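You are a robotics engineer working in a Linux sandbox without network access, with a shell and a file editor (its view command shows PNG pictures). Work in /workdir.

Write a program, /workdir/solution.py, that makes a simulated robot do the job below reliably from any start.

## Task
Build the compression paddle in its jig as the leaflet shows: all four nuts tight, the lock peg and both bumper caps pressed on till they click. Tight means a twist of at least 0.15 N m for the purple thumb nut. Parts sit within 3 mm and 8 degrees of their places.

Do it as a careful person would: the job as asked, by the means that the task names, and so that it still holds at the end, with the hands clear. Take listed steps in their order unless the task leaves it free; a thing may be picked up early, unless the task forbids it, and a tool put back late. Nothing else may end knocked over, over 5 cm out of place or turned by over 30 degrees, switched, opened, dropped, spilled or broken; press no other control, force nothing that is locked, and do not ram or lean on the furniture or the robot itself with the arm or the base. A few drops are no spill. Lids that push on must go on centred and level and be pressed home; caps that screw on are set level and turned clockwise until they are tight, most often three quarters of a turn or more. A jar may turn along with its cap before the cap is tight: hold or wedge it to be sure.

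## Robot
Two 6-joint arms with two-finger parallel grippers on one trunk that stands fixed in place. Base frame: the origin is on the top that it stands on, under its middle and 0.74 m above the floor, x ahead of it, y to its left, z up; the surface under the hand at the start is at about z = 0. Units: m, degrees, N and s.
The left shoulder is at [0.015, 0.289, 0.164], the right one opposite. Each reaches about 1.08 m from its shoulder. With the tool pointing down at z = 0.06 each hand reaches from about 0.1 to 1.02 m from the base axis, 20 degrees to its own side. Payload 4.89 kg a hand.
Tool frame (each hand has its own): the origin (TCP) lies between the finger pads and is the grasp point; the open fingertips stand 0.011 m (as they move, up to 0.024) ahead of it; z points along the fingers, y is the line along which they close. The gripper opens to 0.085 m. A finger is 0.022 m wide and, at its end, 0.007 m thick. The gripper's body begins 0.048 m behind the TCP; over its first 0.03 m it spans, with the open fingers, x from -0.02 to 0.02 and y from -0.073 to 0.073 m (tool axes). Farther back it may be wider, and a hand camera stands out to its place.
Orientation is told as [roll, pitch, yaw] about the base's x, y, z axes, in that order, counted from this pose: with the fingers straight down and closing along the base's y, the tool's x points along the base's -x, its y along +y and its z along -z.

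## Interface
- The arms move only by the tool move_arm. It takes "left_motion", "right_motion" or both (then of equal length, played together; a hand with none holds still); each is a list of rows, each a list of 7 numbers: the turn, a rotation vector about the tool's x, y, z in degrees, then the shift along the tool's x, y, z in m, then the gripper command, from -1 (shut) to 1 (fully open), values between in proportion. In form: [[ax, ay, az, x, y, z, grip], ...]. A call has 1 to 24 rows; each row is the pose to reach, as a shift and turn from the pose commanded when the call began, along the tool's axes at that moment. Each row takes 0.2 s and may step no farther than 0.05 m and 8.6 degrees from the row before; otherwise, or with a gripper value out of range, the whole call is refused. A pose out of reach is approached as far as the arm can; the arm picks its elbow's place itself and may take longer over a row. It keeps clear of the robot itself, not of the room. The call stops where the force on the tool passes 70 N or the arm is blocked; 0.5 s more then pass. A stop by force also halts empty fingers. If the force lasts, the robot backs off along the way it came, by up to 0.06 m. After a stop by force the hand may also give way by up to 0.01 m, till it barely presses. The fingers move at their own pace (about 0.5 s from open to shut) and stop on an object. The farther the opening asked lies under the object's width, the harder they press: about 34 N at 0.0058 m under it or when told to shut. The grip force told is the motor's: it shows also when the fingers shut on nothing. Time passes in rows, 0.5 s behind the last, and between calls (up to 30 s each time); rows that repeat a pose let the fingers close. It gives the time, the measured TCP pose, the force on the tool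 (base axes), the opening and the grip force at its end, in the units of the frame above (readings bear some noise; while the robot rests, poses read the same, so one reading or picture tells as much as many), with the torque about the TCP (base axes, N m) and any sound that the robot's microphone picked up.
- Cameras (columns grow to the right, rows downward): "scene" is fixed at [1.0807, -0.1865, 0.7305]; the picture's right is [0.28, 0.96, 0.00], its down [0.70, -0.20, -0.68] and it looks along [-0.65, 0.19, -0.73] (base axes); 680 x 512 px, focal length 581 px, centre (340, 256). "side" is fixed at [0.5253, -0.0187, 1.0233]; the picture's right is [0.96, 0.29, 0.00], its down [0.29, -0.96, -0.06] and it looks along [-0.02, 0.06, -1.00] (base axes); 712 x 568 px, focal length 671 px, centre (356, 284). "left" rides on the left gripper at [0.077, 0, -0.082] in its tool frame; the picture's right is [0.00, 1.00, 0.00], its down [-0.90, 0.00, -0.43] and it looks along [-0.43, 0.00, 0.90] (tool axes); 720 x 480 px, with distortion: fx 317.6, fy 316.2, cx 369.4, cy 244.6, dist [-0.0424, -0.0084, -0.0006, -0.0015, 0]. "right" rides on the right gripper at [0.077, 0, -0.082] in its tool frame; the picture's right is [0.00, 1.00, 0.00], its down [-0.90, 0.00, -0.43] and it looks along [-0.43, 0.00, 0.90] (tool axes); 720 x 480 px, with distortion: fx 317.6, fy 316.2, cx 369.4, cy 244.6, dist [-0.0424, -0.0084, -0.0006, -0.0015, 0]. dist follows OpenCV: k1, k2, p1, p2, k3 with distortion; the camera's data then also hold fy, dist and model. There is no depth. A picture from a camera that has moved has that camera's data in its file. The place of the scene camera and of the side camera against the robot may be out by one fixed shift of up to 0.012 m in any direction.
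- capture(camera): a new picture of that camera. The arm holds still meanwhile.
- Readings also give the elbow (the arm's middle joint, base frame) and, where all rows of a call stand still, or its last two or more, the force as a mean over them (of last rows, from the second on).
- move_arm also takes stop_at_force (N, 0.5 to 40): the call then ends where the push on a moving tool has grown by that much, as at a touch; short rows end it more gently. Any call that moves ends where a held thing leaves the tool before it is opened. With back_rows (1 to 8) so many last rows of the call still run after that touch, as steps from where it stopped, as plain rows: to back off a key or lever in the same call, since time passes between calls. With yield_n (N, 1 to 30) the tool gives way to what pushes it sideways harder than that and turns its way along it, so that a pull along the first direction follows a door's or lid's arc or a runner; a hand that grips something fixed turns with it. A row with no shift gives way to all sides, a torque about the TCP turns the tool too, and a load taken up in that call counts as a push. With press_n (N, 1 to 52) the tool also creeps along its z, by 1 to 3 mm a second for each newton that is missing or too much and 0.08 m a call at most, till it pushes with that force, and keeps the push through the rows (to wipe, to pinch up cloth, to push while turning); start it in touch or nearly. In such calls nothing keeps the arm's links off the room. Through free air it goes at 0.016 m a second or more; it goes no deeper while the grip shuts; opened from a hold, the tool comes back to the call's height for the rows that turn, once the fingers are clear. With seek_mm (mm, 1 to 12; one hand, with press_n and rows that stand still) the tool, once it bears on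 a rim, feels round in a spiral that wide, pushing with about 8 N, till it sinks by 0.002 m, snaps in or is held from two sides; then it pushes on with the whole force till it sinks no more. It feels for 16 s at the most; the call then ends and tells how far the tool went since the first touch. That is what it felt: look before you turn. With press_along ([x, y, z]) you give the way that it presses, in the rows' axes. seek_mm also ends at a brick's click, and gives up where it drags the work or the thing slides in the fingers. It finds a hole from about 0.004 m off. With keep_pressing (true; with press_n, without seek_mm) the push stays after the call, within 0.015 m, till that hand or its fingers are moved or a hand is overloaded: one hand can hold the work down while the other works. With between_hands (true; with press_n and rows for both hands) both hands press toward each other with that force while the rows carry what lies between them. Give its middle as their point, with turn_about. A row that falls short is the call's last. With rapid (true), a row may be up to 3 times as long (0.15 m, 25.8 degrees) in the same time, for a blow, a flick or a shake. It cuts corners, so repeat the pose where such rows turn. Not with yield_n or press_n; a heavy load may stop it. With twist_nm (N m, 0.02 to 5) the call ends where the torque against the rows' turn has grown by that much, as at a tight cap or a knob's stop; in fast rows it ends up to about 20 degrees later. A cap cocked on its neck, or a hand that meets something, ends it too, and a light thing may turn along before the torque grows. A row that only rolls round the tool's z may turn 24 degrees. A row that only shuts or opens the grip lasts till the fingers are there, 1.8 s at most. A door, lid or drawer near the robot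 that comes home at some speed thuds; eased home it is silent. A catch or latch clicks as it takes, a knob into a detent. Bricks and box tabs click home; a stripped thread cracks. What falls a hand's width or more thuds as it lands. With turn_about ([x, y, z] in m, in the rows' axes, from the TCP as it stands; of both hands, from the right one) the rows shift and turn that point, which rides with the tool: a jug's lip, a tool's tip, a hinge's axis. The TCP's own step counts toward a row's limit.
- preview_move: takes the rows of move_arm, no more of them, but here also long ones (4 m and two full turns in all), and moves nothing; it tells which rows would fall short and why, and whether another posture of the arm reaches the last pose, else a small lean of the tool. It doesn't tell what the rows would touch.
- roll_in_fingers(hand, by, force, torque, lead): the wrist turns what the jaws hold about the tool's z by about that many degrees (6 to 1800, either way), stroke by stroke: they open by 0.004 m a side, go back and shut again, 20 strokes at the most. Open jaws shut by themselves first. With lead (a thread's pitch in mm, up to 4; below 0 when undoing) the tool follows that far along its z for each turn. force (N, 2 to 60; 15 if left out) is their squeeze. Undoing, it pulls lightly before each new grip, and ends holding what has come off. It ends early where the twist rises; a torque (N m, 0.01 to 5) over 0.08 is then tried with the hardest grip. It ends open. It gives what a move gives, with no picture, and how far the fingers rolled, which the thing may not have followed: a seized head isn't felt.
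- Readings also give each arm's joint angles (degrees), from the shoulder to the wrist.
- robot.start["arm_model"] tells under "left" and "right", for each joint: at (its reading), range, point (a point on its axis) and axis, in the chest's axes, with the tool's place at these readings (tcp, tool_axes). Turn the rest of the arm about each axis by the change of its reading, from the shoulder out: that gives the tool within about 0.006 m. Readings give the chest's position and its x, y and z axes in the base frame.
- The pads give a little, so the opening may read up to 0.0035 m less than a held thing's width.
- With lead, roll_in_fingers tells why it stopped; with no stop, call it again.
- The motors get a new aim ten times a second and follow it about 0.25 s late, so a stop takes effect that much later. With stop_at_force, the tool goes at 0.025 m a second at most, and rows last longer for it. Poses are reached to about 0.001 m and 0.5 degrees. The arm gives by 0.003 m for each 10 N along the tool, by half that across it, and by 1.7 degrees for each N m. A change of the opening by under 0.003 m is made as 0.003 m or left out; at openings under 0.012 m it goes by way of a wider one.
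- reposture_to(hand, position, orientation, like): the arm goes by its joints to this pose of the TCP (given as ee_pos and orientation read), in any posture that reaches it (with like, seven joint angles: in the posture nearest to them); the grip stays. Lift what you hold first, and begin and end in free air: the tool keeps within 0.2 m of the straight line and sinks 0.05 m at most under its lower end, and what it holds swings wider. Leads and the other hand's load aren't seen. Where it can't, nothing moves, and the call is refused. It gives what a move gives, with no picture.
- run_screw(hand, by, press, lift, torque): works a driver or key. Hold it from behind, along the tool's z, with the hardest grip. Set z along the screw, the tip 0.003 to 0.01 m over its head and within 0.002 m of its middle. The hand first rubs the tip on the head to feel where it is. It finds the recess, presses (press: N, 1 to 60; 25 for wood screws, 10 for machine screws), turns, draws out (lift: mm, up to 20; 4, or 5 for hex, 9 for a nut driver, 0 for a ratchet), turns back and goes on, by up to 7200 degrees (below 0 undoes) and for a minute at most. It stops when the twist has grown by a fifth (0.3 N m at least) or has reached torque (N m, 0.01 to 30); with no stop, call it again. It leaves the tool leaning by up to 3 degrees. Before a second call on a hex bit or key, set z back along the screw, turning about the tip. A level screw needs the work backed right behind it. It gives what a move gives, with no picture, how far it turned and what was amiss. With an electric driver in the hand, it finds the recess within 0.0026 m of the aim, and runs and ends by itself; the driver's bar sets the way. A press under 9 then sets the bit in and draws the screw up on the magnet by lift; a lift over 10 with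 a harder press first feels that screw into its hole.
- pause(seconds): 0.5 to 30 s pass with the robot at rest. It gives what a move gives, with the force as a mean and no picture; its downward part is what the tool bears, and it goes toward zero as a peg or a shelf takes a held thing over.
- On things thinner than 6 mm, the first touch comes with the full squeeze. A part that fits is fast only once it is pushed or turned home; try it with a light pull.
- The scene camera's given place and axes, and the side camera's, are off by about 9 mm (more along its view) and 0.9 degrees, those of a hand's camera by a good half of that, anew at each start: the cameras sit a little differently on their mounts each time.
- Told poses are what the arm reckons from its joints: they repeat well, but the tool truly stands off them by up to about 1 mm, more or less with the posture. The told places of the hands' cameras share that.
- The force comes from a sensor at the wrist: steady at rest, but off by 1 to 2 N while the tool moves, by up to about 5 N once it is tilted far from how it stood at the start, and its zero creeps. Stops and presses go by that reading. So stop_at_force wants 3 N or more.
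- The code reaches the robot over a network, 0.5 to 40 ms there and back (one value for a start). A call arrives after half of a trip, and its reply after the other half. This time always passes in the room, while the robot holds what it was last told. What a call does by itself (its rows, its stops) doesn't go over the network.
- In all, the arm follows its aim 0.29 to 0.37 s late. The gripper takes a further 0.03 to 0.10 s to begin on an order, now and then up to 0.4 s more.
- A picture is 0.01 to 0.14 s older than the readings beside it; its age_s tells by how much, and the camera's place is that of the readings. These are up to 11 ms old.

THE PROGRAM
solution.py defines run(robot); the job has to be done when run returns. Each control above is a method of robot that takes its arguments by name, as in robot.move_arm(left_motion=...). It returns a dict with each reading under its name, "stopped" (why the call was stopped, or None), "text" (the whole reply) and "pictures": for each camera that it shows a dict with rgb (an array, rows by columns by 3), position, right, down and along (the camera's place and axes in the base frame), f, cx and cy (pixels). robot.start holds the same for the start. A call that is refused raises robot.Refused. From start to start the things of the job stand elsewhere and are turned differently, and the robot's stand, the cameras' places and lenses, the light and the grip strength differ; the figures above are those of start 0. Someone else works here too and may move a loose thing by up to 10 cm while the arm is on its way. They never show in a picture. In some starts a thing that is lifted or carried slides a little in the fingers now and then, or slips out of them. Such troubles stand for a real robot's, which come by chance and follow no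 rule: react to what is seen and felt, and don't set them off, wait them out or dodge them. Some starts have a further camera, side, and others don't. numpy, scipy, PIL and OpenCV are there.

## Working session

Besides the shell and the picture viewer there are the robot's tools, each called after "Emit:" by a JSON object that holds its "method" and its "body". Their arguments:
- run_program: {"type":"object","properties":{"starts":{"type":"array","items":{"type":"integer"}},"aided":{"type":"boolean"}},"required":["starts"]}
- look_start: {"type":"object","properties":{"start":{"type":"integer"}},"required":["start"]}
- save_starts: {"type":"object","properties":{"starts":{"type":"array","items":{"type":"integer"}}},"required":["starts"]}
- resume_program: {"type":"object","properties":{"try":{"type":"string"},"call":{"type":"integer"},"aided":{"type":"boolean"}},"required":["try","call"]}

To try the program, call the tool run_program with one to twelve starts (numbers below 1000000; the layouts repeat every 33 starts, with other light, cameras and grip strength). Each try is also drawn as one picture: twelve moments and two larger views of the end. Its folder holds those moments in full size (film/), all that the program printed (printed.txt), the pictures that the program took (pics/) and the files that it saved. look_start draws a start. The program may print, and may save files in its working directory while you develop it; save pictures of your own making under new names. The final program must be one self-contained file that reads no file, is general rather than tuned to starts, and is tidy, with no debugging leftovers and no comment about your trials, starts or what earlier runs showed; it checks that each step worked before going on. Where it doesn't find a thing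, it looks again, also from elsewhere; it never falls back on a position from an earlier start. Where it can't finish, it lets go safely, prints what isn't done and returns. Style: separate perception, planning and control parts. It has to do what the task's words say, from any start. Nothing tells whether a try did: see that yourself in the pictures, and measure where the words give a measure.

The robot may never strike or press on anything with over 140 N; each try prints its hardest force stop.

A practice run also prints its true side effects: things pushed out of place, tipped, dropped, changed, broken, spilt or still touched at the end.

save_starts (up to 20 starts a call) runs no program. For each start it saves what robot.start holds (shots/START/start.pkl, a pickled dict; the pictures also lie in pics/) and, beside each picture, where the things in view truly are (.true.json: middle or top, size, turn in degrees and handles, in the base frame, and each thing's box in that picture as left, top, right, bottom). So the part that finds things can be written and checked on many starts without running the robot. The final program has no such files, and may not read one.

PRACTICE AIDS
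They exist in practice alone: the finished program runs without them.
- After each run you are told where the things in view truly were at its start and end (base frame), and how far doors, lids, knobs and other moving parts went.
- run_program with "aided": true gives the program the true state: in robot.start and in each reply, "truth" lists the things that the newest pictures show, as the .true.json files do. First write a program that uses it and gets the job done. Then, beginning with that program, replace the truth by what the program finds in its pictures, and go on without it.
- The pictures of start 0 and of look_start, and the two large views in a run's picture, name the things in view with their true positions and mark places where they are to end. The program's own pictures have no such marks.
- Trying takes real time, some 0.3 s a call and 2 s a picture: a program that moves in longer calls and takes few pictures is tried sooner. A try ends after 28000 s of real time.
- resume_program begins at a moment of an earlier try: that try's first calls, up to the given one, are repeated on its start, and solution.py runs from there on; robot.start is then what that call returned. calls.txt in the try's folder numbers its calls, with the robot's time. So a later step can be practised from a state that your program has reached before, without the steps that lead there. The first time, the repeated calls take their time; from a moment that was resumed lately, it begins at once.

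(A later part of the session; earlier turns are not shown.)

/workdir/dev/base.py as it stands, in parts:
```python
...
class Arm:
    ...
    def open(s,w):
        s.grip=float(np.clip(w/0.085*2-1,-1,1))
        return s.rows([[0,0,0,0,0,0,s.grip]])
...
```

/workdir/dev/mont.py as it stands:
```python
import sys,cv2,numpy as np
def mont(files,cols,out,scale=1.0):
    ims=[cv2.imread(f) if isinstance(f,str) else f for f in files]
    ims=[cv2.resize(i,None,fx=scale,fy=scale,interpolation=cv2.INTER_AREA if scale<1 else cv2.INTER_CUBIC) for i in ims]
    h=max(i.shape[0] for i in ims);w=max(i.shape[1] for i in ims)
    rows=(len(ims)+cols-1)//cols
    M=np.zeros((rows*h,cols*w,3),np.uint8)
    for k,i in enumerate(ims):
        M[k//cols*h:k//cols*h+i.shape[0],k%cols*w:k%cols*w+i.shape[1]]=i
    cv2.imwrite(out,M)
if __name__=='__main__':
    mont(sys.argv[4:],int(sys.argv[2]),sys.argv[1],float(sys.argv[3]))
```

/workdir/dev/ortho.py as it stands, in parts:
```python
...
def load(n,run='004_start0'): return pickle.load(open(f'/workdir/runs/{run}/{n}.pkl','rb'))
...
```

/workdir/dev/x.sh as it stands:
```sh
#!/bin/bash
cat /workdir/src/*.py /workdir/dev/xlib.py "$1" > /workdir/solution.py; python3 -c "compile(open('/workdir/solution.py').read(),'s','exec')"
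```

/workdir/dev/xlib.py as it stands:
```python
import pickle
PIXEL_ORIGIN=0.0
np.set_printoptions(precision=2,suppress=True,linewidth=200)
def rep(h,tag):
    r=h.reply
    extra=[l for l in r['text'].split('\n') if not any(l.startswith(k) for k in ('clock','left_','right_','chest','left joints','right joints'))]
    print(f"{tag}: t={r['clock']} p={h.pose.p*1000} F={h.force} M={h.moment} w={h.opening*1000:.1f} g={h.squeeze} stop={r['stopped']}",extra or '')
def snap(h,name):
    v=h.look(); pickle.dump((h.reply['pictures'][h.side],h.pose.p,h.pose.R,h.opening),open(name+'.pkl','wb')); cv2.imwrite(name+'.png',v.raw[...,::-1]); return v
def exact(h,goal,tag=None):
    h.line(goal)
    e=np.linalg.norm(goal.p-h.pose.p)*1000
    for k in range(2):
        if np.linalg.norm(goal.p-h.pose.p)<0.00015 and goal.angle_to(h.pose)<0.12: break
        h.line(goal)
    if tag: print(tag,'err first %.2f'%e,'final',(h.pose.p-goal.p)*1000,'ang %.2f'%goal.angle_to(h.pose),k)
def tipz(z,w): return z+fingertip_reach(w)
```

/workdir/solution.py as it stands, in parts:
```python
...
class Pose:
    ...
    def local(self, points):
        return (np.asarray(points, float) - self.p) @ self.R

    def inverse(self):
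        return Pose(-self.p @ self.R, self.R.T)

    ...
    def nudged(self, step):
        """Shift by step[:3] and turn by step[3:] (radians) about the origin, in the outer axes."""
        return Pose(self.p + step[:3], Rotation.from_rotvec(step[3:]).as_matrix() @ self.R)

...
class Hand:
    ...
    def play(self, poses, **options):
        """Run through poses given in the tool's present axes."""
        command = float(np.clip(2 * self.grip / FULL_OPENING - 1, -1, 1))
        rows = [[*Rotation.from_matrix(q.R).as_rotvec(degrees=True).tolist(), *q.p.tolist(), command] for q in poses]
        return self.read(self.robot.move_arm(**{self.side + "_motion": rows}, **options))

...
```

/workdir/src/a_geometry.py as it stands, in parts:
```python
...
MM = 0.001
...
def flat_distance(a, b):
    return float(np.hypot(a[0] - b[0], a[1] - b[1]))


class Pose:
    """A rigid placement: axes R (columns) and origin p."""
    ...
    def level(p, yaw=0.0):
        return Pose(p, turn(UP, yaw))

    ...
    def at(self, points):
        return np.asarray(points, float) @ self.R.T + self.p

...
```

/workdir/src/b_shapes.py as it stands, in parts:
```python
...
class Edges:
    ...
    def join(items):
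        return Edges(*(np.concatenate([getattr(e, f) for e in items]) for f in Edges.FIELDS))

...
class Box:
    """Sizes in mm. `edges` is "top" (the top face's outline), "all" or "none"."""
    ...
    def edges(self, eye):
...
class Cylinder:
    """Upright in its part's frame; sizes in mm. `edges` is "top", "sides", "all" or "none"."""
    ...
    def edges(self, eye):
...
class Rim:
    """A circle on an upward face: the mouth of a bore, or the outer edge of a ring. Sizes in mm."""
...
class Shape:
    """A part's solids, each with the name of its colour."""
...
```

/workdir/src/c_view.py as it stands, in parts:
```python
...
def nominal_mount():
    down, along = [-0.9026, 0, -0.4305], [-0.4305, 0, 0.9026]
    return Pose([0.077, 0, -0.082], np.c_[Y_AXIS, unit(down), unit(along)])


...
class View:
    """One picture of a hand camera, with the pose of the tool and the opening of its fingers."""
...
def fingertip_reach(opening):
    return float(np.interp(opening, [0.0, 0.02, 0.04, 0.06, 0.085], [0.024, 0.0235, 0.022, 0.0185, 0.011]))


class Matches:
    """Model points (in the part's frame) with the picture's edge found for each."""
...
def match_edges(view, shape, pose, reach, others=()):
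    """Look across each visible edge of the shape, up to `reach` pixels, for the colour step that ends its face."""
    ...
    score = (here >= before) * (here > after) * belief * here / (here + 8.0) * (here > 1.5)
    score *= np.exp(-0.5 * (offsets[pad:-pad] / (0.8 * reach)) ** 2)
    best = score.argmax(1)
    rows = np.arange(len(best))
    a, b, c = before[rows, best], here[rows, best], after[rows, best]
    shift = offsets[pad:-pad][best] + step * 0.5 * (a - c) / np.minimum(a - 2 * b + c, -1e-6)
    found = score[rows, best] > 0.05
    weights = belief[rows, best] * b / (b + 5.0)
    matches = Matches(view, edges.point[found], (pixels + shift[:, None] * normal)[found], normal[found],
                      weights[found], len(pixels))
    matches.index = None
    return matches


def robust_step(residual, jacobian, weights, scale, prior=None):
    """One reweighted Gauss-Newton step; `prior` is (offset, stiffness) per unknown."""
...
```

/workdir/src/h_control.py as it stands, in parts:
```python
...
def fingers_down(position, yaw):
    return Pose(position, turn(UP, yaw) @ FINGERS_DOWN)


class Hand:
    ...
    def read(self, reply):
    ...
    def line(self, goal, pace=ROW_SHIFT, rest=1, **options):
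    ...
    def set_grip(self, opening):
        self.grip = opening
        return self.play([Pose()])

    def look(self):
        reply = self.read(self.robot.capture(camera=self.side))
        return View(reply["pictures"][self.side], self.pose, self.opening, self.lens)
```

Emit:
{"method": "run_program", "body": {"starts": [0], "aided": true}}

```text
start 0: the program crashed; ended at 36 s after 27 calls; force stops 0; side effects: none; picture: runs/005_start0/film.png
truly, at the start (base frame, m): black paddle jig middle [0.387, -0.049, 0.018], turned 56.0 degrees; grey carrier block middle [0.504, -0.26, 0.027], turned 135.0 degrees; clear spot cup middle [0.143, 0.09, 0.027], turned 136.0 degrees; silver side arm middle [0.544, -0.199, 0.014], turned -135.0 degrees; red coding pin middle [0.624, -0.004, 0.006], turned 132.0 degrees; silver side arm middle [0.585, -0.158, 0.014], turned -135.0 degrees; yellow coding pin middle [0.68, -0.129, 0.016], turned 143.0 degrees; purple thumb nut middle [0.265, 0.121, 0.011], turned 136.0 degrees; purple thumb nut middle [0.184, 0.264, 0.011], turned -35.0 degrees; purple thumb nut middle [0.312, 0.17, 0.011], turned 136.0 degrees; purple thumb nut middle [0.22, 0.29, 0.011], turned -110.0 degrees; teal bumper cap middle [0.741, -0.227, 0.007], turned -81.0 degrees; teal bumper cap middle [0.679, -0.084, 0.007], turned 128.0 degrees; steel lock peg middle [0.211, 0.222, 0.013], turned -10.0 degrees; paddle arm tray middle [0.573, -0.191, 0.006], turned 135.0 degrees; paddle leaflet middle [0.197, -0.214, 0.133], turned 134.0 degrees
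truly, at the end (base frame, m): black paddle jig middle [0.387, -0.049, 0.018], turned 56.0 degrees; grey carrier block middle [0.504, -0.26, 0.027], turned 135.0 degrees; clear spot cup middle [0.147, 0.151, 0.027], turned 135.0 degrees; silver side arm middle [0.544, -0.199, 0.014], turned -135.0 degrees; red coding pin middle [0.624, -0.004, 0.006], turned 132.0 degrees; silver side arm middle [0.585, -0.158, 0.014], turned -135.0 degrees; yellow coding pin middle [0.68, -0.129, 0.016], turned 143.0 degrees; purple thumb nut middle [0.265, 0.121, 0.011], turned 136.0 degrees; purple thumb nut middle [0.184, 0.264, 0.011], turned -35.0 degrees; purple thumb nut middle [0.312, 0.17, 0.011], turned 136.0 degrees; purple thumb nut middle [0.22, 0.29, 0.011], turned -110.0 degrees; teal bumper cap middle [0.741, -0.227, 0.007], turned -81.0 degrees; teal bumper cap middle [0.679, -0.084, 0.007], turned 128.0 degrees; steel lock peg middle [0.211, 0.219, 0.013], turned -82.0 degrees; paddle cup tray middle [0.2, 0.149, 0.006], turned 136.0 degrees; pink patient top middle [-0.114, 0.174, 0.044], its own corners (two of the hem, then the upper outer ends) [[-0.186, 0.234, 0.004], [-0.093, 0.18, 0.002], [-0.262, 0.139, 0.012], [-0.12, 0.265, 0.001]], the middle of its top edge [-0.058, 0.073, 0.004], 12% lying open
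long as the tool got"]
touch 0.04: t=17.1 p=[ 600.4 -419.3   22.6] F=[ 0.3 -0.6  1. ] M=[0.08 0.01 0.02] w=39.9 g=0.1 stop=stopped in row 7 (right hand): the force on the tool changed by as much as was asked; the commanded pose now lies on the row's line, as far along as the tool got ["stopped in row 7 (right hand): the force on the tool changed by as much as was asked; the commanded pose now lies on the row's line, as far along as the tool got"]
touch 0.02: t=21.9 p=[ 600.3 -419.8   24.3] F=[-0.1 -0.5  1. ] M=[ 0.08 -0.02  0.02] w=20.1 g=0.1 stop=stopped in row 6 (right hand): the force on the tool changed by as much as was asked; the commanded pose now lies on the row's line, as far along as the tool got ["stopped in row 6 (right hand): the force on the tool changed by as much as was asked; the commanded pose now lies on the row's line, as far along as the tool got"]
touch 0.0: t=26.6 p=[ 599.4 -420.4   23.8] F=[-0.4 -0.1  1.1] M=[ 0.06 -0.06  0.03] w=0.0 g=25.0 stop=stopped in row 6 (right hand): the force on the tool changed by as much as was asked; the commanded pose now lies on the row's line, as far along as the tool got ["stopped in row 6 (right hand): the force on the tool changed by as much as was asked; the commanded pose now lies on the row's line, as far along as the tool got"]
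cup hover err first 0.63 final [-0.45  0.02  0.1 ] ang 0.21 1
Traceback (most recent call last):
  File "solution.py", line 519, in run
    exact(L,fingers_down((*C.p[:2],0.08),yaw),'cup hover'); snap(L,'cup_hover')
                                                            ~~~~^^^^^^^^^^^^^^^
  File "solution.py", line 497, in snap
    v=h.look(); pickle.dump((h.reply['pictures'][h.side],h.pose.p,h.pose.R,h.opening),open(name+'.pkl','wb')); cv2.imwrite(name+'.png',v.raw[...,::-1]); return v
  File "solution.py", line 487, in look
    reply = self.read(self.robot.capture(camera=self.side))
  File "solution.py", line 459, in read
    axes = Rotation.from_euler("xyz", told("orientation"), degrees=True).as_matrix() @ FINGERS_DOWN
                                      ~~~~^^^^^^^^^^^^^^^
  File "solution.py", line 458, in told
    return np.array(reply[f"{self.side}_{name}"], float)
                    ~~~~~^^^^^^^^^^^^^^^^^^^^^^^
KeyError: 'left_orientation'
```

```bash
cd /workdir; cut -c1-110 runs/005_start0/printed.txt | head; cat > src/d_parts.py <<'E'
# ---------------------------------------------------------------------------
# The parts (mm; each stands on z = 0 of its own frame) and the leaflet's plan
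# ---------------------------------------------------------------------------
SIDES = (-1, 1)
TABLE_Z, TRAY_Z = 0.0, 4 * MM

JIG = Shape(
    ("plate", Box((-95, 95), (-93, 93), (0, 9), "top", 3.0, 5.0)),
    ("orange", Rim(0, -43, 44.7, 17, bore=False, spacing=3.0)),
    *(("orange", Box((s * 51, s * 69), (-61, -25), (9, 35), "none")) for s in SIDES),
    *(("orange", Box((s * 50, s * 82), (30, 84), (9, 19.5), "none")) for s in SIDES))
BLOCK = Shape(
    ("grey", Box((-75, 75), (-20, 20), (0, 28), "top")),
    *(("grey", Rim(s * 30, 0, 6.45, 28)) for s in SIDES),
    *(("steel", Cylinder(s * 60, 0, 3, (28, 46), "none")) for s in SIDES),
    ("steel", Cylinder(0, 0, 4, (28, 36), "none")))
CUP = Shape(
    *(("purple", Box((s * 38, s * 70.8), (-10.9, 10.9), (18, 28), spacing=1.2)) for s in SIDES),
    *(("steel", Cylinder(s * 60, 0, 3, (28, 46), "none")) for s in SIDES),
    ("clear", Cylinder(0, 0, 41, (0, 28.5), "none")))
ARM = Shape(
    ("silver", Box((-9.05, 9.05), (-78.9, 78.9), (0, 12), "top", 1.5)),
    ("silver", Rim(0, 64.75, 3.7, 12, spacing=0.7)),
    ("silver", Rim(0, -35.25, 3.7, 12, spacing=0.7)),
    ("steel", Cylinder(0, -68.75, 4, (12, 20), "none")))
NUT = Shape(("purple", Cylinder(0, 0, 12, (0, 14))), ("purple", Rim(0, 0, 3.2, 14, spacing=0.7)))
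CAP = Shape(("teal", Cylinder(0, 0, 8.45, (0, 14))))
RED_PIN = Shape(("red", Cylinder(0, 0, 6, (0, 24))))
YELLOW_PIN = Shape(("yellow", Cylinder(0, 0, 6, (0, 24))))
PEG = Shape(("silver", Cylinder(0, 0, 9, (0, 14.5))), ("silver", Cylinder(0, 0, 5, (14.5, 21.5), "sides")),
            ("silver", Cylinder(0, 0, 8, (21.5, 28))), ("silver", Cylinder(0, 0, 6, (28, 30), "none")))
E
cat > src/e_fit.py <<'E'
class Fit:
    """A fitted pose, with the share of the looked-for edge points that agree with it."""

    def __init__(self, pose, agreeing, looked_for):
        self.pose, self.agreeing = pose, agreeing
        self.share = agreeing / max(looked_for, 1)


ON_SURFACE = np.array([20 * MM, 20 * MM, 0.001 * MM, 1e-6, 1e-6, 0.3])


def fit_pose(views, shape, pose, freedom=ON_SURFACE, axes=np.eye(3), reaches=(8, 5, 3, 2), others=(), pivot=None):
    """Refine a pose by its edges. `freedom` tells how far it may shift along and turn about the given axes."""
    start, total = pose, np.zeros(6)
    pivot = pose.p if pivot is None else pivot

    def placed(step):
        R = Rotation.from_rotvec(axes @ step[3:]).as_matrix()
        return Pose(pivot + axes @ step[:3] + R @ (start.p - pivot), R @ start.R)

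    def misfit(step):
        return np.concatenate([m.misfit(placed(step)) for m in matches])

    for reach in reaches:
        matches = [match_edges(view, shape, placed(total), reach, others) for view in views]
        weights = np.concatenate([m.weights for m in matches])
        if len(weights) < 8:
            return Fit(start, 0, 1)
        residual = misfit(total)
        jacobian = np.stack([(misfit(total + 1e-6 * e) - residual) / 1e-6 for e in np.eye(6)], 1)
        step = np.zeros(6)
        for scale in np.geomspace(reach, max(0.7, reach / 3), 6):
            step += robust_step(residual + jacobian @ step, jacobian, weights, scale, (total + step, freedom ** -2))
        total += step
    agreeing = int(((np.abs(misfit(total)) < 1.0) & (weights > 0.15)).sum())
    return Fit(placed(total), agreeing, sum(m.looked_for for m in matches))
E
python3 - <<'E'
import re
p='/workdir/src/h_control.py'; s=open(p).read()
s=s.replace('''        reply = self.read(self.robot.capture(camera=self.side))
        return View(reply["pictures"][self.side], self.pose, self.opening, self.lens)''','''        self.shot = self.robot.capture(camera=self.side)
        return View(self.shot["pictures"][self.side], self.pose, self.opening, self.lens)''')
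open(p,'w').write(s)
p='/workdir/src/c_view.py'; s=open(p).read()
s=s.replace('''    matches = Matches(view, edges.point[found], (pixels + shift[:, None] * normal)[found], normal[found],
                      weights[found], len(pixels))
    matches.index = None
    return matches''','''    return Matches(view, edges.point[found], (pixels + shift[:, None] * normal)[found], normal[found],
                   weights[found], len(pixels))''')
open(p,'w').write(s)
p='/workdir/dev/xlib.py'; s=open(p).read()
s=s.replace("h.reply['pictures']","h.shot['pictures']").replace("stop={r['stopped']}\",extra or '')","\",' '.join(extra)[:260].replace('the force on the tool changed by as much as was asked; the commanded pose now lies on the row\\'s line, as far along as the tool got','TOUCH'))")
s+='''
def calib0(L,R):
    D=pickle.load(open('/workdir/dev/dims.pkl','rb'))
    for h,k in ((L,'L'),(R,'R')):
        _,mp,mR,g,_,_=D[k,False]; h.lens.mount=Pose(mp,mR); h.lens.gain=g
def true_pose(h,name,near,z=None):
    T=[t for t in h.shot['truth']['things'] if name in t['name']] if isinstance(h.shot['truth'],dict) else [t for t in h.shot['truth'] if name in t['name']]
    t=min(T,key=lambda t:flat_distance(t['centre'],near))
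    return Pose.level((*t['centre'][:2],t['foot_top_z'][0] if z is None else z),t['yaw'])
def see(h,name,shape,near,tag,z=None,others=()):
    v=snap(h,tag); P=true_pose(h,name,near,z); f=fit_pose([v],shape,P,others=others)
    print(tag,'fit',f.pose.p*1000,round(f.pose.yaw,2),'truth',P.p*1000,round(P.yaw),'share %.2f'%f.share,f.agreeing); return f.pose
'''
open(p,'w').write(s)
E
cat > dev/e3.py <<'E'
def run(robot):
    L=Hand(robot,'left'); R=Hand(robot,'right'); calib0(L,R)
    R.line(fingers_down((0.6,-0.42,0.3),0))
    L.line(fingers_down((0.387,-0.049,0.12),-44)); J=see(L,'jig',JIG,(.387,-.049),'jigL',0)
    L.line(fingers_down((0.15,0.12,0.15),-44))
    C=see(L,'spot cup',CUP,(.14,.09),'cup_far',.004)
    exact(L,fingers_down((*C.p[:2],0.08),C.yaw-180),'cup hover'); C=see(L,'spot cup',CUP,(.14,.09),'cup_hover',.004)
    yaw=C.yaw-180; exact(L,fingers_down((*C.p[:2],0.08),yaw),'cup hover')
    L.line(fingers_down((*C.p[:2],tipz(0.004+0.014,0.08)),yaw),pace=0.005,stop_at_force=6); rep(L,'cup down')
    L.set_grip(0.075); rep(L,'cup grip'); zc=L.pose.p[2]-0.004
    L.line(fingers_down((*C.p[:2],0.12),yaw)); rep(L,'cup lifted'); snap(L,'cup_held')
    T=J.at((0,-.043,.009)); yaw=J.yaw
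    L.line(fingers_down((*T[:2],0.12),yaw)); exact(L,fingers_down((*T[:2],T[2]+zc+0.018),yaw),'cup over'); see(L,'jig',JIG,(.387,-.049),'cup_over',0)
    L.line(fingers_down((*T[:2],T[2]+zc-0.004),yaw),pace=0.002,stop_at_force=6); rep(L,'cup set'); print('expect',T[2]+zc)
    L.set_grip(0.085); rep(L,'cup open'); L.line(fingers_down((*T[:2],0.12),yaw)); see(L,'spot cup',CUP,T,'cup_done',.009); print(T*1000)
    L.line(fingers_down((0.45,0.4,0.3),0))
    # block
    R.line(fingers_down((0.387,-0.049,0.12),50)); J=see(R,'jig',JIG,(.387,-.049),'jigR',0)
    yaw=-45.1; B=Pose((.5034,-.2602,0))
    R.set_grip(0.06); R.line(fingers_down((*B.p[:2],0.15),yaw)); exact(R,fingers_down((*B.p[:2],0.08),yaw),'block hover'); B=see(R,'block',BLOCK,B.p,'block_hover',.004)
    yaw=B.yaw-180;exact(R,fingers_down((*B.p[:2],0.08),yaw),'block hover')
    R.line(fingers_down((*B.p[:2],tipz(0.004+0.008,0.04)),yaw),pace=0.005,stop_at_force=6); rep(R,'block down')
    R.set_grip(0); rep(R,'block grip'); zc=R.pose.p[2]-0.004
    R.line(fingers_down((*B.p[:2],0.12),yaw)); rep(R,'block lifted'); snap(R,'block_held')
    T=J.at((0,.057,.009)); yaw=J.yaw
    R.line(fingers_down((*T[:2],0.12),yaw)); exact(R,fingers_down((*T[:2],T[2]+zc+0.018),yaw),'block over'); snap(R,'block_over')
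    R.line(fingers_down((*T[:2],T[2]+zc-0.004),yaw),pace=0.002,stop_at_force=6); rep(R,'block set'); print('expect',T[2]+zc)
    R.set_grip(0.055); rep(R,'block open'); R.line(fingers_down((*T[:2],0.12),yaw)); B=see(R,'block',BLOCK,T,'block_done',.009); print(T*1000)
    C=see(R,'spot cup',CUP,T,'cupR',.009)
    # arms
    for k,(p,s) in enumerate((((.544,-.1989),1),((.58505,-.15795),-1))):
        yaw=-135.1+90
        R.set_grip(0.036); R.line(fingers_down((*p,0.12),yaw)); exact(R,fingers_down((*p,0.06),yaw),'arm hover'); A=see(R,'side arm',ARM,p,f'arm{k}_hover',.004)
        p=A.p[:2]; yaw=A.yaw+90; exact(R,fingers_down((*p,0.06),yaw),'arm hover')
        R.line(fingers_down((*p,tipz(0.004+0.002,0.018)),yaw),pace=0.005,stop_at_force=6); rep(R,'arm down')
        R.set_grip(0); rep(R,'arm grip'); zc=R.pose.p[2]-0.004
        R.line(fingers_down((*p,0.12),yaw)); rep(R,'arm lifted'); snap(R,f'arm{k}_held')
        T=J.at((s*0.06,.057-.06475,.037)); yaw=J.yaw+90
        R.line(fingers_down((*T[:2],0.12),yaw-100));R.line(fingers_down((*T[:2],0.12),yaw)); exact(R,fingers_down((*T[:2],T[2]+zc+0.024),yaw),'arm over'); snap(R,f'arm{k}_over')
        R.line(fingers_down((*T[:2],T[2]+zc-0.004),yaw),pace=0.002,stop_at_force=6); rep(R,'arm set'); print('expect',T[2]+zc,R.joints)
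        R.set_grip(0.03); rep(R,'arm open'); R.line(fingers_down((*T[:2],0.12),yaw)); see(R,'side arm',ARM,T,f'arm{k}_done',.037); print(T*1000)
        R.line(fingers_down((0.5,-0.15,0.15),40))
    R.line(fingers_down((0.6,-0.42,0.3),0))
E
dev/x.sh dev/e3.py
```

```text
touch 0.085: t=7.2 p=[ 599.7 -420.1   10.8] F=[-0.7 -0.6  1.1] M=[ 0.09 -0.11  0.01] w=85.2 g=0.0 stop=stopped
touch 0.06: t=12.3 p=[ 600.  -420.1   18.9] F=[-0.2 -0.5  0.8] M=[ 0.09 -0.03  0.02] w=60.0 g=0.3 stop=stopped
touch 0.04: t=17.1 p=[ 600.4 -419.3   22.6] F=[ 0.3 -0.6  1. ] M=[0.08 0.01 0.02] w=39.9 g=0.1 stop=stopped in
touch 0.02: t=21.9 p=[ 600.3 -419.8   24.3] F=[-0.1 -0.5  1. ] M=[ 0.08 -0.02  0.02] w=20.1 g=0.1 stop=stopped
touch 0.0: t=26.6 p=[ 599.4 -420.4   23.8] F=[-0.4 -0.1  1.1] M=[ 0.06 -0.06  0.03] w=0.0 g=25.0 stop=stopped 
cup hover err first 0.63 final [-0.45  0.02  0.1 ] ang 0.21 1
Traceback (most recent call last):
```

Emit:
{"method": "run_program", "body": {"starts": [0], "aided": true}}

```text
start 0: the program ran to its end; ended at 135 s after 100 calls; force stops 0; side effects: none; picture: runs/006_start0/film.png
truly, at the start (base frame, m): black paddle jig middle [0.387, -0.049, 0.018], turned 56.0 degrees; grey carrier block middle [0.504, -0.26, 0.027], turned 135.0 degrees; clear spot cup middle [0.143, 0.09, 0.027], turned 136.0 degrees; silver side arm middle [0.544, -0.199, 0.014], turned -135.0 degrees; red coding pin middle [0.624, -0.004, 0.006], turned 132.0 degrees; silver side arm middle [0.585, -0.158, 0.014], turned -135.0 degrees; yellow coding pin middle [0.68, -0.129, 0.016], turned 143.0 degrees; purple thumb nut middle [0.265, 0.121, 0.011], turned 136.0 degrees; purple thumb nut middle [0.184, 0.264, 0.011], turned -35.0 degrees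; purple thumb nut middle [0.312, 0.17, 0.011], turned 136.0 degrees; purple thumb nut middle [0.22, 0.29, 0.011], turned -110.0 degrees; teal bumper cap middle [0.741, -0.227, 0.007], turned -81.0 degrees; teal bumper cap middle [0.679, -0.084, 0.007], turned 128.0 degrees; steel lock peg middle [0.211, 0.222, 0.013], turned -10.0 degrees; paddle arm tray middle [0.573, -0.191, 0.006], turned 135.0 degrees; paddle leaflet middle [0.197, -0.214, 0.133], turned 134.0 degrees
truly, at the end (base frame, m): black paddle jig middle [0.387, -0.049, 0.018], turned 56.0 degrees; grey carrier block middle [0.34, -0.016, 0.033], turned -124.0 degrees; clear spot cup middle [0.422, -0.073, 0.033], turned -124.0 degrees; silver side arm middle [0.427, -0.003, 0.048], turned 56.0 degrees; red coding pin middle [0.624, -0.004, 0.006], turned 132.0 degrees; silver side arm middle [0.36, -0.103, 0.048], turned 56.0 degrees; yellow coding pin middle [0.68, -0.129, 0.016], turned 143.0 degrees; purple thumb nut middle [0.265, 0.121, 0.011], turned 136.0 degrees; purple thumb nut middle [0.184, 0.264, 0.011], turned -35.0 degrees; purple thumb nut middle [0.312, 0.17, 0.011], turned 136.0 degrees; purple thumb nut middle [0.22, 0.29, 0.011], turned -110.0 degrees; teal bumper cap middle [0.741, -0.227, 0.007], turned -81.0 degrees; teal bumper cap middle [0.679, -0.084, 0.007], turned 128.0 degrees; steel lock peg middle [0.211, 0.219, 0.013], turned -82.0 degrees; paddle arm tray middle [0.573, -0.191, 0.006], turned 135.0 degrees; sponge middle [0.728, -0.714, 0.08]
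33.5  
block over err first 0.28 final [-0.05 -0.26  0.1 ] ang 0.01 1
block set: t=62.0 p=[339.8 -17.3  41.2] F=[ 0.3 -1.1 -2. ] M=[0.18 0.05 0.02] w=39.9 g=33.8  stopped in row 12 (right hand): TOUCH
expect 0.04009998440603377
block open: t=63.0 p=[339.9 -17.2  41.2] F=[ 0.2 -1.1  0.3] M=[0.18 0.04 0.02] w=55.6 g=0.1  
block_done fit [340.36 -16.77   9.  ] -124.53 truth [340. -16.   9.] -124 share 1.00 262
[339.85 -16.94   9.  ]
cupR fit [422.33 -72.94   9.  ] -124.3 truth [422. -73.   9.] -124 share 0.70 76
arm hover err first 0.45 final [-0.2 -0.7 -0.4] ang 0.51 1
arm0_hover fit [ 543.81 -198.76    4.  ] -135.09 truth [ 544. -199.    4.] -135 share 1.00 210
arm hover err first 0.95 final [-0.81  0.26 -0.3 ] ang 0.25 1
arm down: t=77.2 p=[ 543.4 -198.8   29.1] F=[-0.1 -0.2 -0.2] M=[ 0.06 -0.01  0.01] w=36.4 g=0.1  
arm grip: t=78.3 p=[ 543.4 -198.9   29.3] F=[ 0.1 -0.6  0. ] M=[ 0.07 -0.07  0.01] w=18.0 g=33.6  
arm lifted: t=79.7 p=[ 544.2 -199.   120.9] F=[-0.2 -0.4 -1.5] M=[ 0.06 -0.03  0.  ] w=18.0 g=33.6  
arm over err first 0.74 final [0.45 0.36 0.4 ] ang 0.42 1
arm set: t=92.9 p=[427.8  -3.4  63.4] F=[ 0.2 -0.7  0.9] M=[0.08 0.   0.01] w=18.0 g=33.9  stopped in row 15 (right hand): TOUCH
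expect 0.062299984394173405 [  34.6   19.9    0.   111.3  131.1   90.1 -110.9]
arm open: t=93.9 p=[426.4  -4.1  63.3] F=[ 0.1 -0.2 -0.1] M=[0.04 0.   0.01] w=29.9 g=0.0  
arm0_done fit [427.08  -3.27  37.  ] 55.42 truth [427.  -3.  37.] 56 share 0.93 257
[427.15  -3.86  37.  ]
arm hover err first 0.48 final [ 0.25 -0.15  0.1 ] ang 0.10 1
arm1_hover fit [ 584.87 -157.66    4.  ] -135.13 truth [ 585. -158.    4.] -135 share 1.00 210
arm hover err first 0.96 final [-0.77 -0.34  0.1 ] ang 0.14 1
arm down: t=111.3 p=[ 585.2 -157.3   30.1] F=[-0.5 -0.6  1.1] M=[ 0.09 -0.08  0.03] w=36.0 g=0.0  
arm grip: t=112.3 p=[ 585.2 -157.4   30.1] F=[-0.1 -0.6  0.6] M=[0.1  0.   0.02] w=18.0 g=33.9  
arm lifted: t=113.7 p=[ 585.  -157.4  119.8] F=[-0.7  0.2 -1.5] M=[-0.02 -0.1  -0.01] w=18.0 g=33.7  
arm over err first 0.81 final [-0.04  0.2   0.3 ] ang 0.47 1
arm set: t=126.9 p=[ 359.6 -102.9   64. ] F=[-0.3  0.4  0.5] M=[ 0.03 -0.06  0.02] w=18.0 g=33.5  stopped in row 15 (right hand): TOUCH
expect 0.06309998443025608 [  28.8    5.6    0.   130.2  135.9   90.1 -116.7]
arm open: t=127.9 p=[ 359.6 -102.9   64. ] F=[-0.6  0.3  0.4] M=[-0.02 -0.07  0.02] w=29.9 g=0.1  
arm1_done fit [ 359.76 -102.76   37.  ] 55.4 truth [ 360. -103.   37.] 56 share 0.93 258
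[ 359.54 -103.     37.  ]
```

```bash
cd /workdir/runs/006_start0; head -22 printed.txt | cut -c1-150; python3 /workdir/dev/mont.py /workdir/dev/m.png 3 0.8 cup_held.png cup_over.png cup_done.png block_held.png block_over.png block_done.png arm0_held.png arm1_over.png arm1_done.png
```

```text
jigL fit [386.45 -48.72  -0.  ] 55.75 truth [387. -49.   0.] 56 share 0.95 305
cup_far fit [142.92  90.75   4.  ] 135.8 truth [143.  90.   4.] 136 share 0.78 148
cup hover err first 0.92 final [-0.22  0.25  0.6 ] ang 0.54 1
cup_hover fit [142.95  90.7    4.  ] 135.77 truth [143.  90.   4.] 136 share 0.87 109
cup hover err first 1.02 final [-0.35  0.1  -0.6 ] ang 0.38 1
cup down: t=15.6 p=[143.2  91.3  30.5] F=[-0.3 -0.2 -0.3] M=[ 0.03 -0.04  0.01] w=85.2 g=0.0  
cup grip: t=16.6 p=[143.2  91.4  30.7] F=[-0.2  0.8  0.4] M=[-0.05 -0.03  0.01] w=80.1 g=22.7  
cup lifted: t=18.0 p=[143.1  90.6 119.8] F=[-0.6  0.1 -0.9] M=[-0.02 -0.08 -0.01] w=80.1 g=22.4  
cup over err first 0.45 final [ 0.6   0.52 -0.4 ] ang 0.68 1
cup_over fit [386.48 -48.13  -0.  ] 55.77 truth [387. -49.   0.] 56 share 0.73 173
cup set: t=27.6 p=[421.7 -73.2  36.5] F=[-0.4  0.4 -0.2] M=[-0.05 -0.06 -0.01] w=80.1 g=21.9  stopped in row 11 (left hand): TOUCH
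expect 0.03569997423958571
cup open: t=28.6 p=[421.8 -73.2  36.5] F=[-0.5  0.2 -0.3] M=[-0.03 -0.06  0.  ] w=85.2 g=0.1  
cup_done fit [421.61 -73.49   9.  ] -124.36 truth [422. -73.   9.] -124 share 0.86 124
[422.   -72.92   9.  ]
jigR fit [386.94 -49.06  -0.  ] 55.71 truth [387. -49.   0.] 56 share 0.74 228
block hover err first 1.08 final [ 0.1 -0.6 -0.6] ang 0.37 1
block_hover fit [ 503.28 -260.08    4.  ] 134.88 truth [ 504. -260.    4.] 135 share 0.98 219
block hover err first 0.92 final [ 0.32  0.28 -0.6 ] ang 0.54 1
block down: t=50.0 p=[ 503.3 -259.7   35. ] F=[-0.3 -0.5  0. ] M=[ 0.08 -0.04  0.02] w=60.0 g=0.1  
block grip: t=51.0 p=[ 503.2 -259.8   35.1] F=[-1.1  0.9  1.9] M=[-0.04 -0.1   0.06] w=39.9 g=33.8  
block lifted: t=52.4 p=[ 503.1 -259.9  119.6] F=[-0.3  0.  -2.8] M=[ 0.01 -0.05  0.01] w=39.9 g=33.5  
```

View /workdir/dev/m.png

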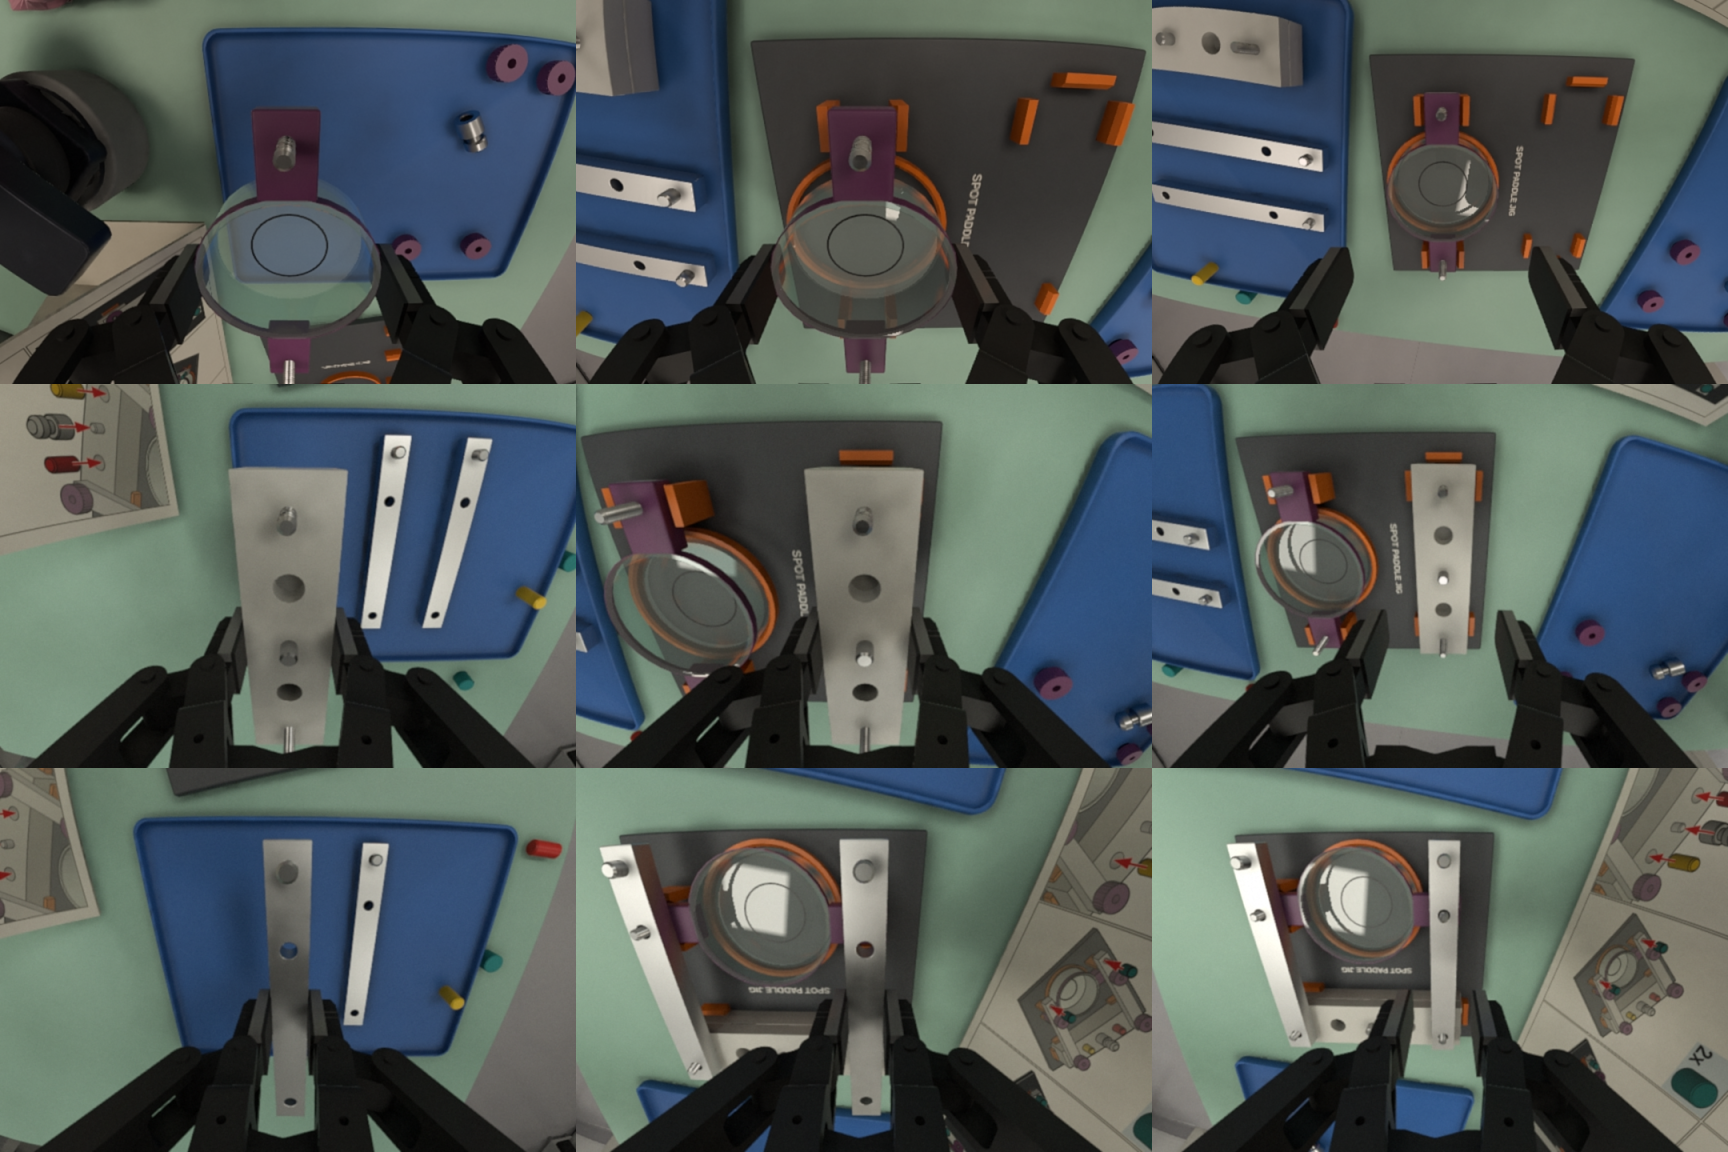

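```bash
cd /workdir
sed -i 's/\[0.024, 0.0235, 0.022, 0.0185, 0.011\]/[0.024, 0.024, 0.0225, 0.0188, 0.011]/' src/c_view.py
cat > dev/e4.py <<'E'
def run(robot):
    L=Hand(robot,'left'); R=Hand(robot,'right'); calib0(L,R)
    L.line(fingers_down((0.28,0.14,0.1),-44)); L.play([Pose()]*3)
    aim=L.pose
    def step(d,rest,tag,rv=(0,0,0)):
        nonlocal aim
        q=Pose().nudged(np.r_[np.array(d)*MM,np.radians(rv)]); L.play([q]*(1+rest)); aim=aim@q
        print(tag,d,rest,aim.local(L.pose.p)*1000,Rotation.from_matrix(aim.R.T@L.pose.R).as_rotvec(degrees=True),L.reply['clock'])
    for k in range(4): step((0,0,0),k,'hold')
    for k in range(4): step((0,0,10),k,'z')
    for k in range(4): step((0,0,-10),k,'z')
    for k in range(4): step((0.3,0,0),k,'x')
    for k in range(4): step((0,0.05,0),k,'y')
    for k in range(4): step((0,(-1)**k*20,0),k,'Y')
    for k in range(3): step((0,0,0),k,'hold')
    for k in range(2): L.read(robot.pause(seconds=1)); print('pause',aim.local(L.pose.p)*1000)
    J=Pose.level((.3866,-.0486,0),55.7)
    L.set_grip(0.04); p=(.265,.121); yaw=-44
    L.line(fingers_down((*p,0.06),yaw)); N=see(L,'nut',NUT,p,'nut_hover',.004); p=N.p[:2]
    exact(L,fingers_down((*p,0.05),yaw),'hover')
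    L.line(fingers_down((*p,tipz(0.004+0.003,0.024)),yaw),pace=0.005,stop_at_force=6); rep(L,'nut down')
    L.set_grip(0); rep(L,'nut grip'); held=L.pose.inverse()@N
    L.line(fingers_down((*p,0.12),yaw)); snap(L,'nut_held')
    T=J.at((0.06,.057,.056)); yaw=J.yaw-90
    L.line(fingers_down((*T[:2],0.12),yaw)); zc=held.p[2]
    exact(L,fingers_down((*T[:2],T[2]+zc+0.02),yaw),'over'); A=see(L,'block',BLOCK,T,'nut_over',.010)
    T=A.at((0.06,0,.046)) if flat_distance(A.at((0.06,0,0)),T)<0.01 else A.at((-0.06,0,.046))
    exact(L,fingers_down((*T[:2],T[2]+zc+0.003),yaw),'over')
    L.line(fingers_down((*T[:2],T[2]+zc-0.008),yaw),pace=0.002,stop_at_force=5); rep(L,'nut set'); print('stud top',T*1000,'nut bottom',L.pose.at(held.p)*1000,L.joints)
    snap(L,'nut_set')
    for k in range(3):
        L.read(robot.roll_in_fingers(hand='left',by=720,force=15,torque=0.25,lead=1.0)); print(L.reply['text'].split('\n')[0][:600]); rep(L,'roll'); print(L.joints,[ (k,v) for k,v in L.reply.items() if not k.startswith(('left_','right_','text','chest','truth'))])
        snap(L,f'rolled{k}'); T_=[t for t in L.shot['truth']['things'] if 'nut' in t['name']]; print(min(T_,key=lambda t:flat_distance(t['centre'],T)))
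        if L.reply['stopped']: break
E
dev/x.sh dev/e4.py
```

```text
(no output)
```

Emit:
{"method": "resume_program", "body": {"try": "006_start0", "call": 100, "aided": true}}

```text
start 0: the program crashed; ended at 238 s after 53 calls; force stops 0; side effects: none; picture: runs/007_start0/film.png
truly, at the start (base frame, m): black paddle jig middle [0.387, -0.049, 0.018], turned 56.0 degrees; grey carrier block middle [0.504, -0.26, 0.027], turned 135.0 degrees; clear spot cup middle [0.143, 0.09, 0.027], turned 136.0 degrees; silver side arm middle [0.544, -0.199, 0.014], turned -135.0 degrees; red coding pin middle [0.624, -0.004, 0.006], turned 132.0 degrees; silver side arm middle [0.585, -0.158, 0.014], turned -135.0 degrees; yellow coding pin middle [0.68, -0.129, 0.016], turned 143.0 degrees; purple thumb nut middle [0.265, 0.121, 0.011], turned 136.0 degrees; purple thumb nut middle [0.184, 0.264, 0.011], turned -35.0 degrees; purple thumb nut middle [0.312, 0.17, 0.011], turned 136.0 degrees; purple thumb nut middle [0.22, 0.29, 0.011], turned -110.0 degrees; teal bumper cap middle [0.741, -0.227, 0.007], turned -81.0 degrees; teal bumper cap middle [0.679, -0.084, 0.007], turned 128.0 degrees; steel lock peg middle [0.211, 0.222, 0.013], turned -10.0 degrees; paddle arm tray middle [0.573, -0.191, 0.006], turned 135.0 degrees; paddle leaflet middle [0.197, -0.214, 0.133], turned 134.0 degrees
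truly, at the end (base frame, m): black paddle jig middle [0.387, -0.049, 0.018], turned 56.0 degrees; grey carrier block middle [0.34, -0.017, 0.033], turned -124.0 degrees; clear spot cup middle [0.422, -0.073, 0.033], turned -124.0 degrees; silver side arm middle [0.427, -0.003, 0.048], turned 55.0 degrees; red coding pin middle [0.624, -0.004, 0.006], turned 132.0 degrees; silver side arm middle [0.359, -0.102, 0.048], turned 55.0 degrees; yellow coding pin middle [0.68, -0.129, 0.016], turned 143.0 degrees; purple thumb nut middle [0.374, 0.033, 0.061], turned 145.0 degrees; purple thumb nut middle [0.184, 0.264, 0.011], turned -35.0 degrees; purple thumb nut middle [0.312, 0.17, 0.011], turned 136.0 degrees; purple thumb nut middle [0.22, 0.29, 0.011], turned -110.0 degrees; teal bumper cap middle [0.741, -0.227, 0.007], turned -81.0 degrees; teal bumper cap middle [0.679, -0.084, 0.007], turned 128.0 degrees; steel lock peg middle [0.211, 0.219, 0.013], turned -82.0 degrees; paddle cup tray middle [0.2, 0.149, 0.006], turned 136.0 degrees; paddle leaflet middle [0.197, -0.214, 0.133], turned 134.0 degrees
. 0. 0.] 152.6
x (0.3, 0, 0) 0 [-1.08  0.05  0.1 ] [0. 0. 0.] 153.4
x (0.3, 0, 0) 1 [-1.38  0.05  0.1 ] [0. 0. 0.] 154.4
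x (0.3, 0, 0) 2 [-1.68  0.05  0.1 ] [0. 0. 0.] 155.7
x (0.3, 0, 0) 3 [-0.77 -0.27  0.2 ] [0. 0. 0.] 157.1
y (0, 0.05, 0) 0 [-0.77 -0.32  0.2 ] [0. 0. 0.] 157.9
y (0, 0.05, 0) 1 [-0.77 -0.37  0.2 ] [0. 0. 0.] 158.9
y (0, 0.05, 0) 2 [-0.29  0.37  0.3 ] [0. 0. 0.] 160.1
y (0, 0.05, 0) 3 [-0.29  0.32  0.3 ] [0. 0. 0.] 161.5
Y (0, 20, 0) 0 [-0.25  0.33  0.1 ] [ 0.1 -0.   0. ] 162.3
Y (0, -20, 0) 1 [-0.72  0.59  0.1 ] [0. 0. 0.] 163.3
Y (0, 20, 0) 2 [-0.68  0.61  0.2 ] [ 0.1 -0.   0. ] 164.5
Y (0, -20, 0) 3 [-0.85 -0.12  0.3 ] [0. 0. 0.] 165.9
hold (0, 0, 0) 0 [-0.92 -0.05  0.3 ] [0. 0. 0.] 166.7
hold (0, 0, 0) 1 [-0.92 -0.05  0.3 ] [0. 0. 0.] 167.7
hold (0, 0, 0) 2 [-0.92 -0.05  0.3 ] [0. 0. 0.] 168.9
pause [-0.92 -0.05  0.3 ]
pause [-0.92 -0.05  0.3 ]
nut_hover fit [264.74 121.28   4.  ] 136.0 truth [265. 121.   4.] 136 share 0.73 116
hover err first 0.60 final [-0.24  0.62 -0.1 ] ang 0.24 1
nut down: t=179.0 p=[264.7 121.3  30.7] F=[-0.5  0.1  0.2] M=[-0.01 -0.03  0.01] w=40.5 g=0.1  
nut grip: t=180.0 p=[264.7 121.4  30.8] F=[-0.7  0.1  0. ] M=[ 0.01 -0.07  0.01] w=24.0 g=33.7  
over err first 0.72 final [-0.62  0.01  0.  ] ang 0.47 1
nut_over fit [339.99 -16.31  10.  ] -124.42 truth [340. -16.  10.] -124 share 0.86 214
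over err first 0.59 final [ 0.19 -0.38  0.  ] ang 0.49 1
nut set: t=190.6 p=[373.4  33.   82.8] F=[ 0.  -0.6  1. ] M=[0.08 0.   0.01] w=24.0 g=33.7  stopped in row 5 (left hand): TOUCH
stud top [373.91  33.18  56.  ] nut bottom [373.65  32.76  56.  ] [ 35.3  11.1   0.  119.9 131.3  89.9   0.8]
clock: 238.3
roll: t=238.3 p=[373.6  33.4  80.3] F=[-0.6 -0.3  0. ] M=[ 0.06 -0.08 -0.01] w=36.0 g=0.1  fingers rolled: 720.0 strokes: 6
[ 35.1  11.3   0.  120.2 132.   89.5   0.8] [('stopped', None), ('clock', 238.3), ('fingers rolled', 720.0), ('strokes', 6), ('pictures', {})]
Traceback (most recent call last):
  File "solution.py", line 615, in run
    snap(L,f'rolled{k}'); T_=[t for t in L.shot['truth']['things'] if 'nut' in t['name']]; print(min(T_,key=lambda t:flat_distance(t['centre'],T)))
                                         ~~~~~~~~~~~~~~~^^^^^^^^^^
TypeError: list indices must be integers or slices, not str
```

```bash
cd /workdir; head -13 runs/007_start0/printed.txt; tail -3 runs/007_start0/calls.txt; cat > dev/e5.py <<'E'
def tru(h,name,near):
    t=min([t for t in h.shot['truth'] if name in t['name']],key=lambda t:flat_distance(t['centre'],near)); return {k:t[k] for k in t if k not in('name','size')}
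def run(robot):
    L=Hand(robot,'left'); R=Hand(robot,'right'); calib0(L,R); T=(.374,.033)
    for k in range(4):
        L.read(robot.roll_in_fingers(hand='left',by=720,force=15,torque=0.25,lead=1.0)); rep(L,'roll')
        print(L.joints,[ (k,v) for k,v in L.reply.items() if not k.startswith(('left_','right_','text','chest','truth'))])
        snap(L,f'rolled{k}'); print(tru(L,'nut',T))
        if L.reply['fingers rolled']<700: break
E
dev/x.sh dev/e5.py
```

```text
hold (0, 0, 0) 0 [0. 0. 0.] [0. 0. 0.] 140.2
hold (0, 0, 0) 1 [0. 0. 0.] [0. 0. 0.] 141.2
hold (0, 0, 0) 2 [0. 0. 0.] [0. 0. 0.] 142.4
hold (0, 0, 0) 3 [0. 0. 0.] [0. 0. 0.] 143.8
z (0, 0, 10) 0 [-0.16  0.14 -0.3 ] [ 0.1 -0.   0. ] 144.6
z (0, 0, 10) 1 [-0.32  0.13 -0.2 ] [0. 0. 0.] 145.6
z (0, 0, 10) 2 [-0.69  0.2  -0.7 ] [0. 0. 0.] 146.8
z (0, 0, 10) 3 [-0.57  0.06 -0.7 ] [0. 0. 0.] 148.2
z (0, 0, -10) 0 [-0.41  0.06 -0.2 ] [0. 0. 0.] 149.0
z (0, 0, -10) 1 [-0.25  0.35 -0.1 ] [0. 0. 0.] 150.0
z (0, 0, -10) 2 [-0.3   0.13 -0.5 ] [0. 0. 0.] 151.2
z (0, 0, -10) 3 [-0.78  0.05  0.1 ] [0. 0. 0.] 152.6
x (0.3, 0, 0) 0 [-1.08  0.05  0.1 ] [0. 0. 0.] 153.4
151 190.6 s capture
152 238.3 s roll_in_fingers
153 238.3 s capture
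```

```bash
cd /workdir; cat >> dev/e5.py <<'E'
    L.grip=L.opening
    L.line(fingers_down((*T,0.13),-34.3)); L.line(fingers_down((0.387,-0.049,0.11),-34.3)); L.play([Pose()]*3)
    aim=L.pose; rng=np.random.default_rng(0); J=Pose.level((.3866,-.0486,0),55.7); off=np.zeros(3); out=[]
    for k in range(14):
        new=rng.uniform(-8,8,3)*MM; q=Pose(new-off); off=new; L.play([q]*(1+k%3)); aim=aim@q
        v=L.look(); pic=L.shot['pictures']['left']
        C=np.c_[pic['right'],pic['down'],pic['along']]; U,_,V=np.linalg.svd(C); ct=Pose(pic['position'],U@V)@nominal_mount().inverse()
        r=[]
        for tool in (aim,L.pose,ct):
            v.tool=tool; f=fit_pose([v],JIG,J,freedom=np.array([.02,.02,.02,1e-6,1e-6,.3])); r.append((f.pose.p-J.p)*1000)
        print(k%3,*r); out.append(np.r_[tuple(r)])
    print('std',np.std(out,0))
E
dev/x.sh dev/e5.py
```

```text
(no output)
```

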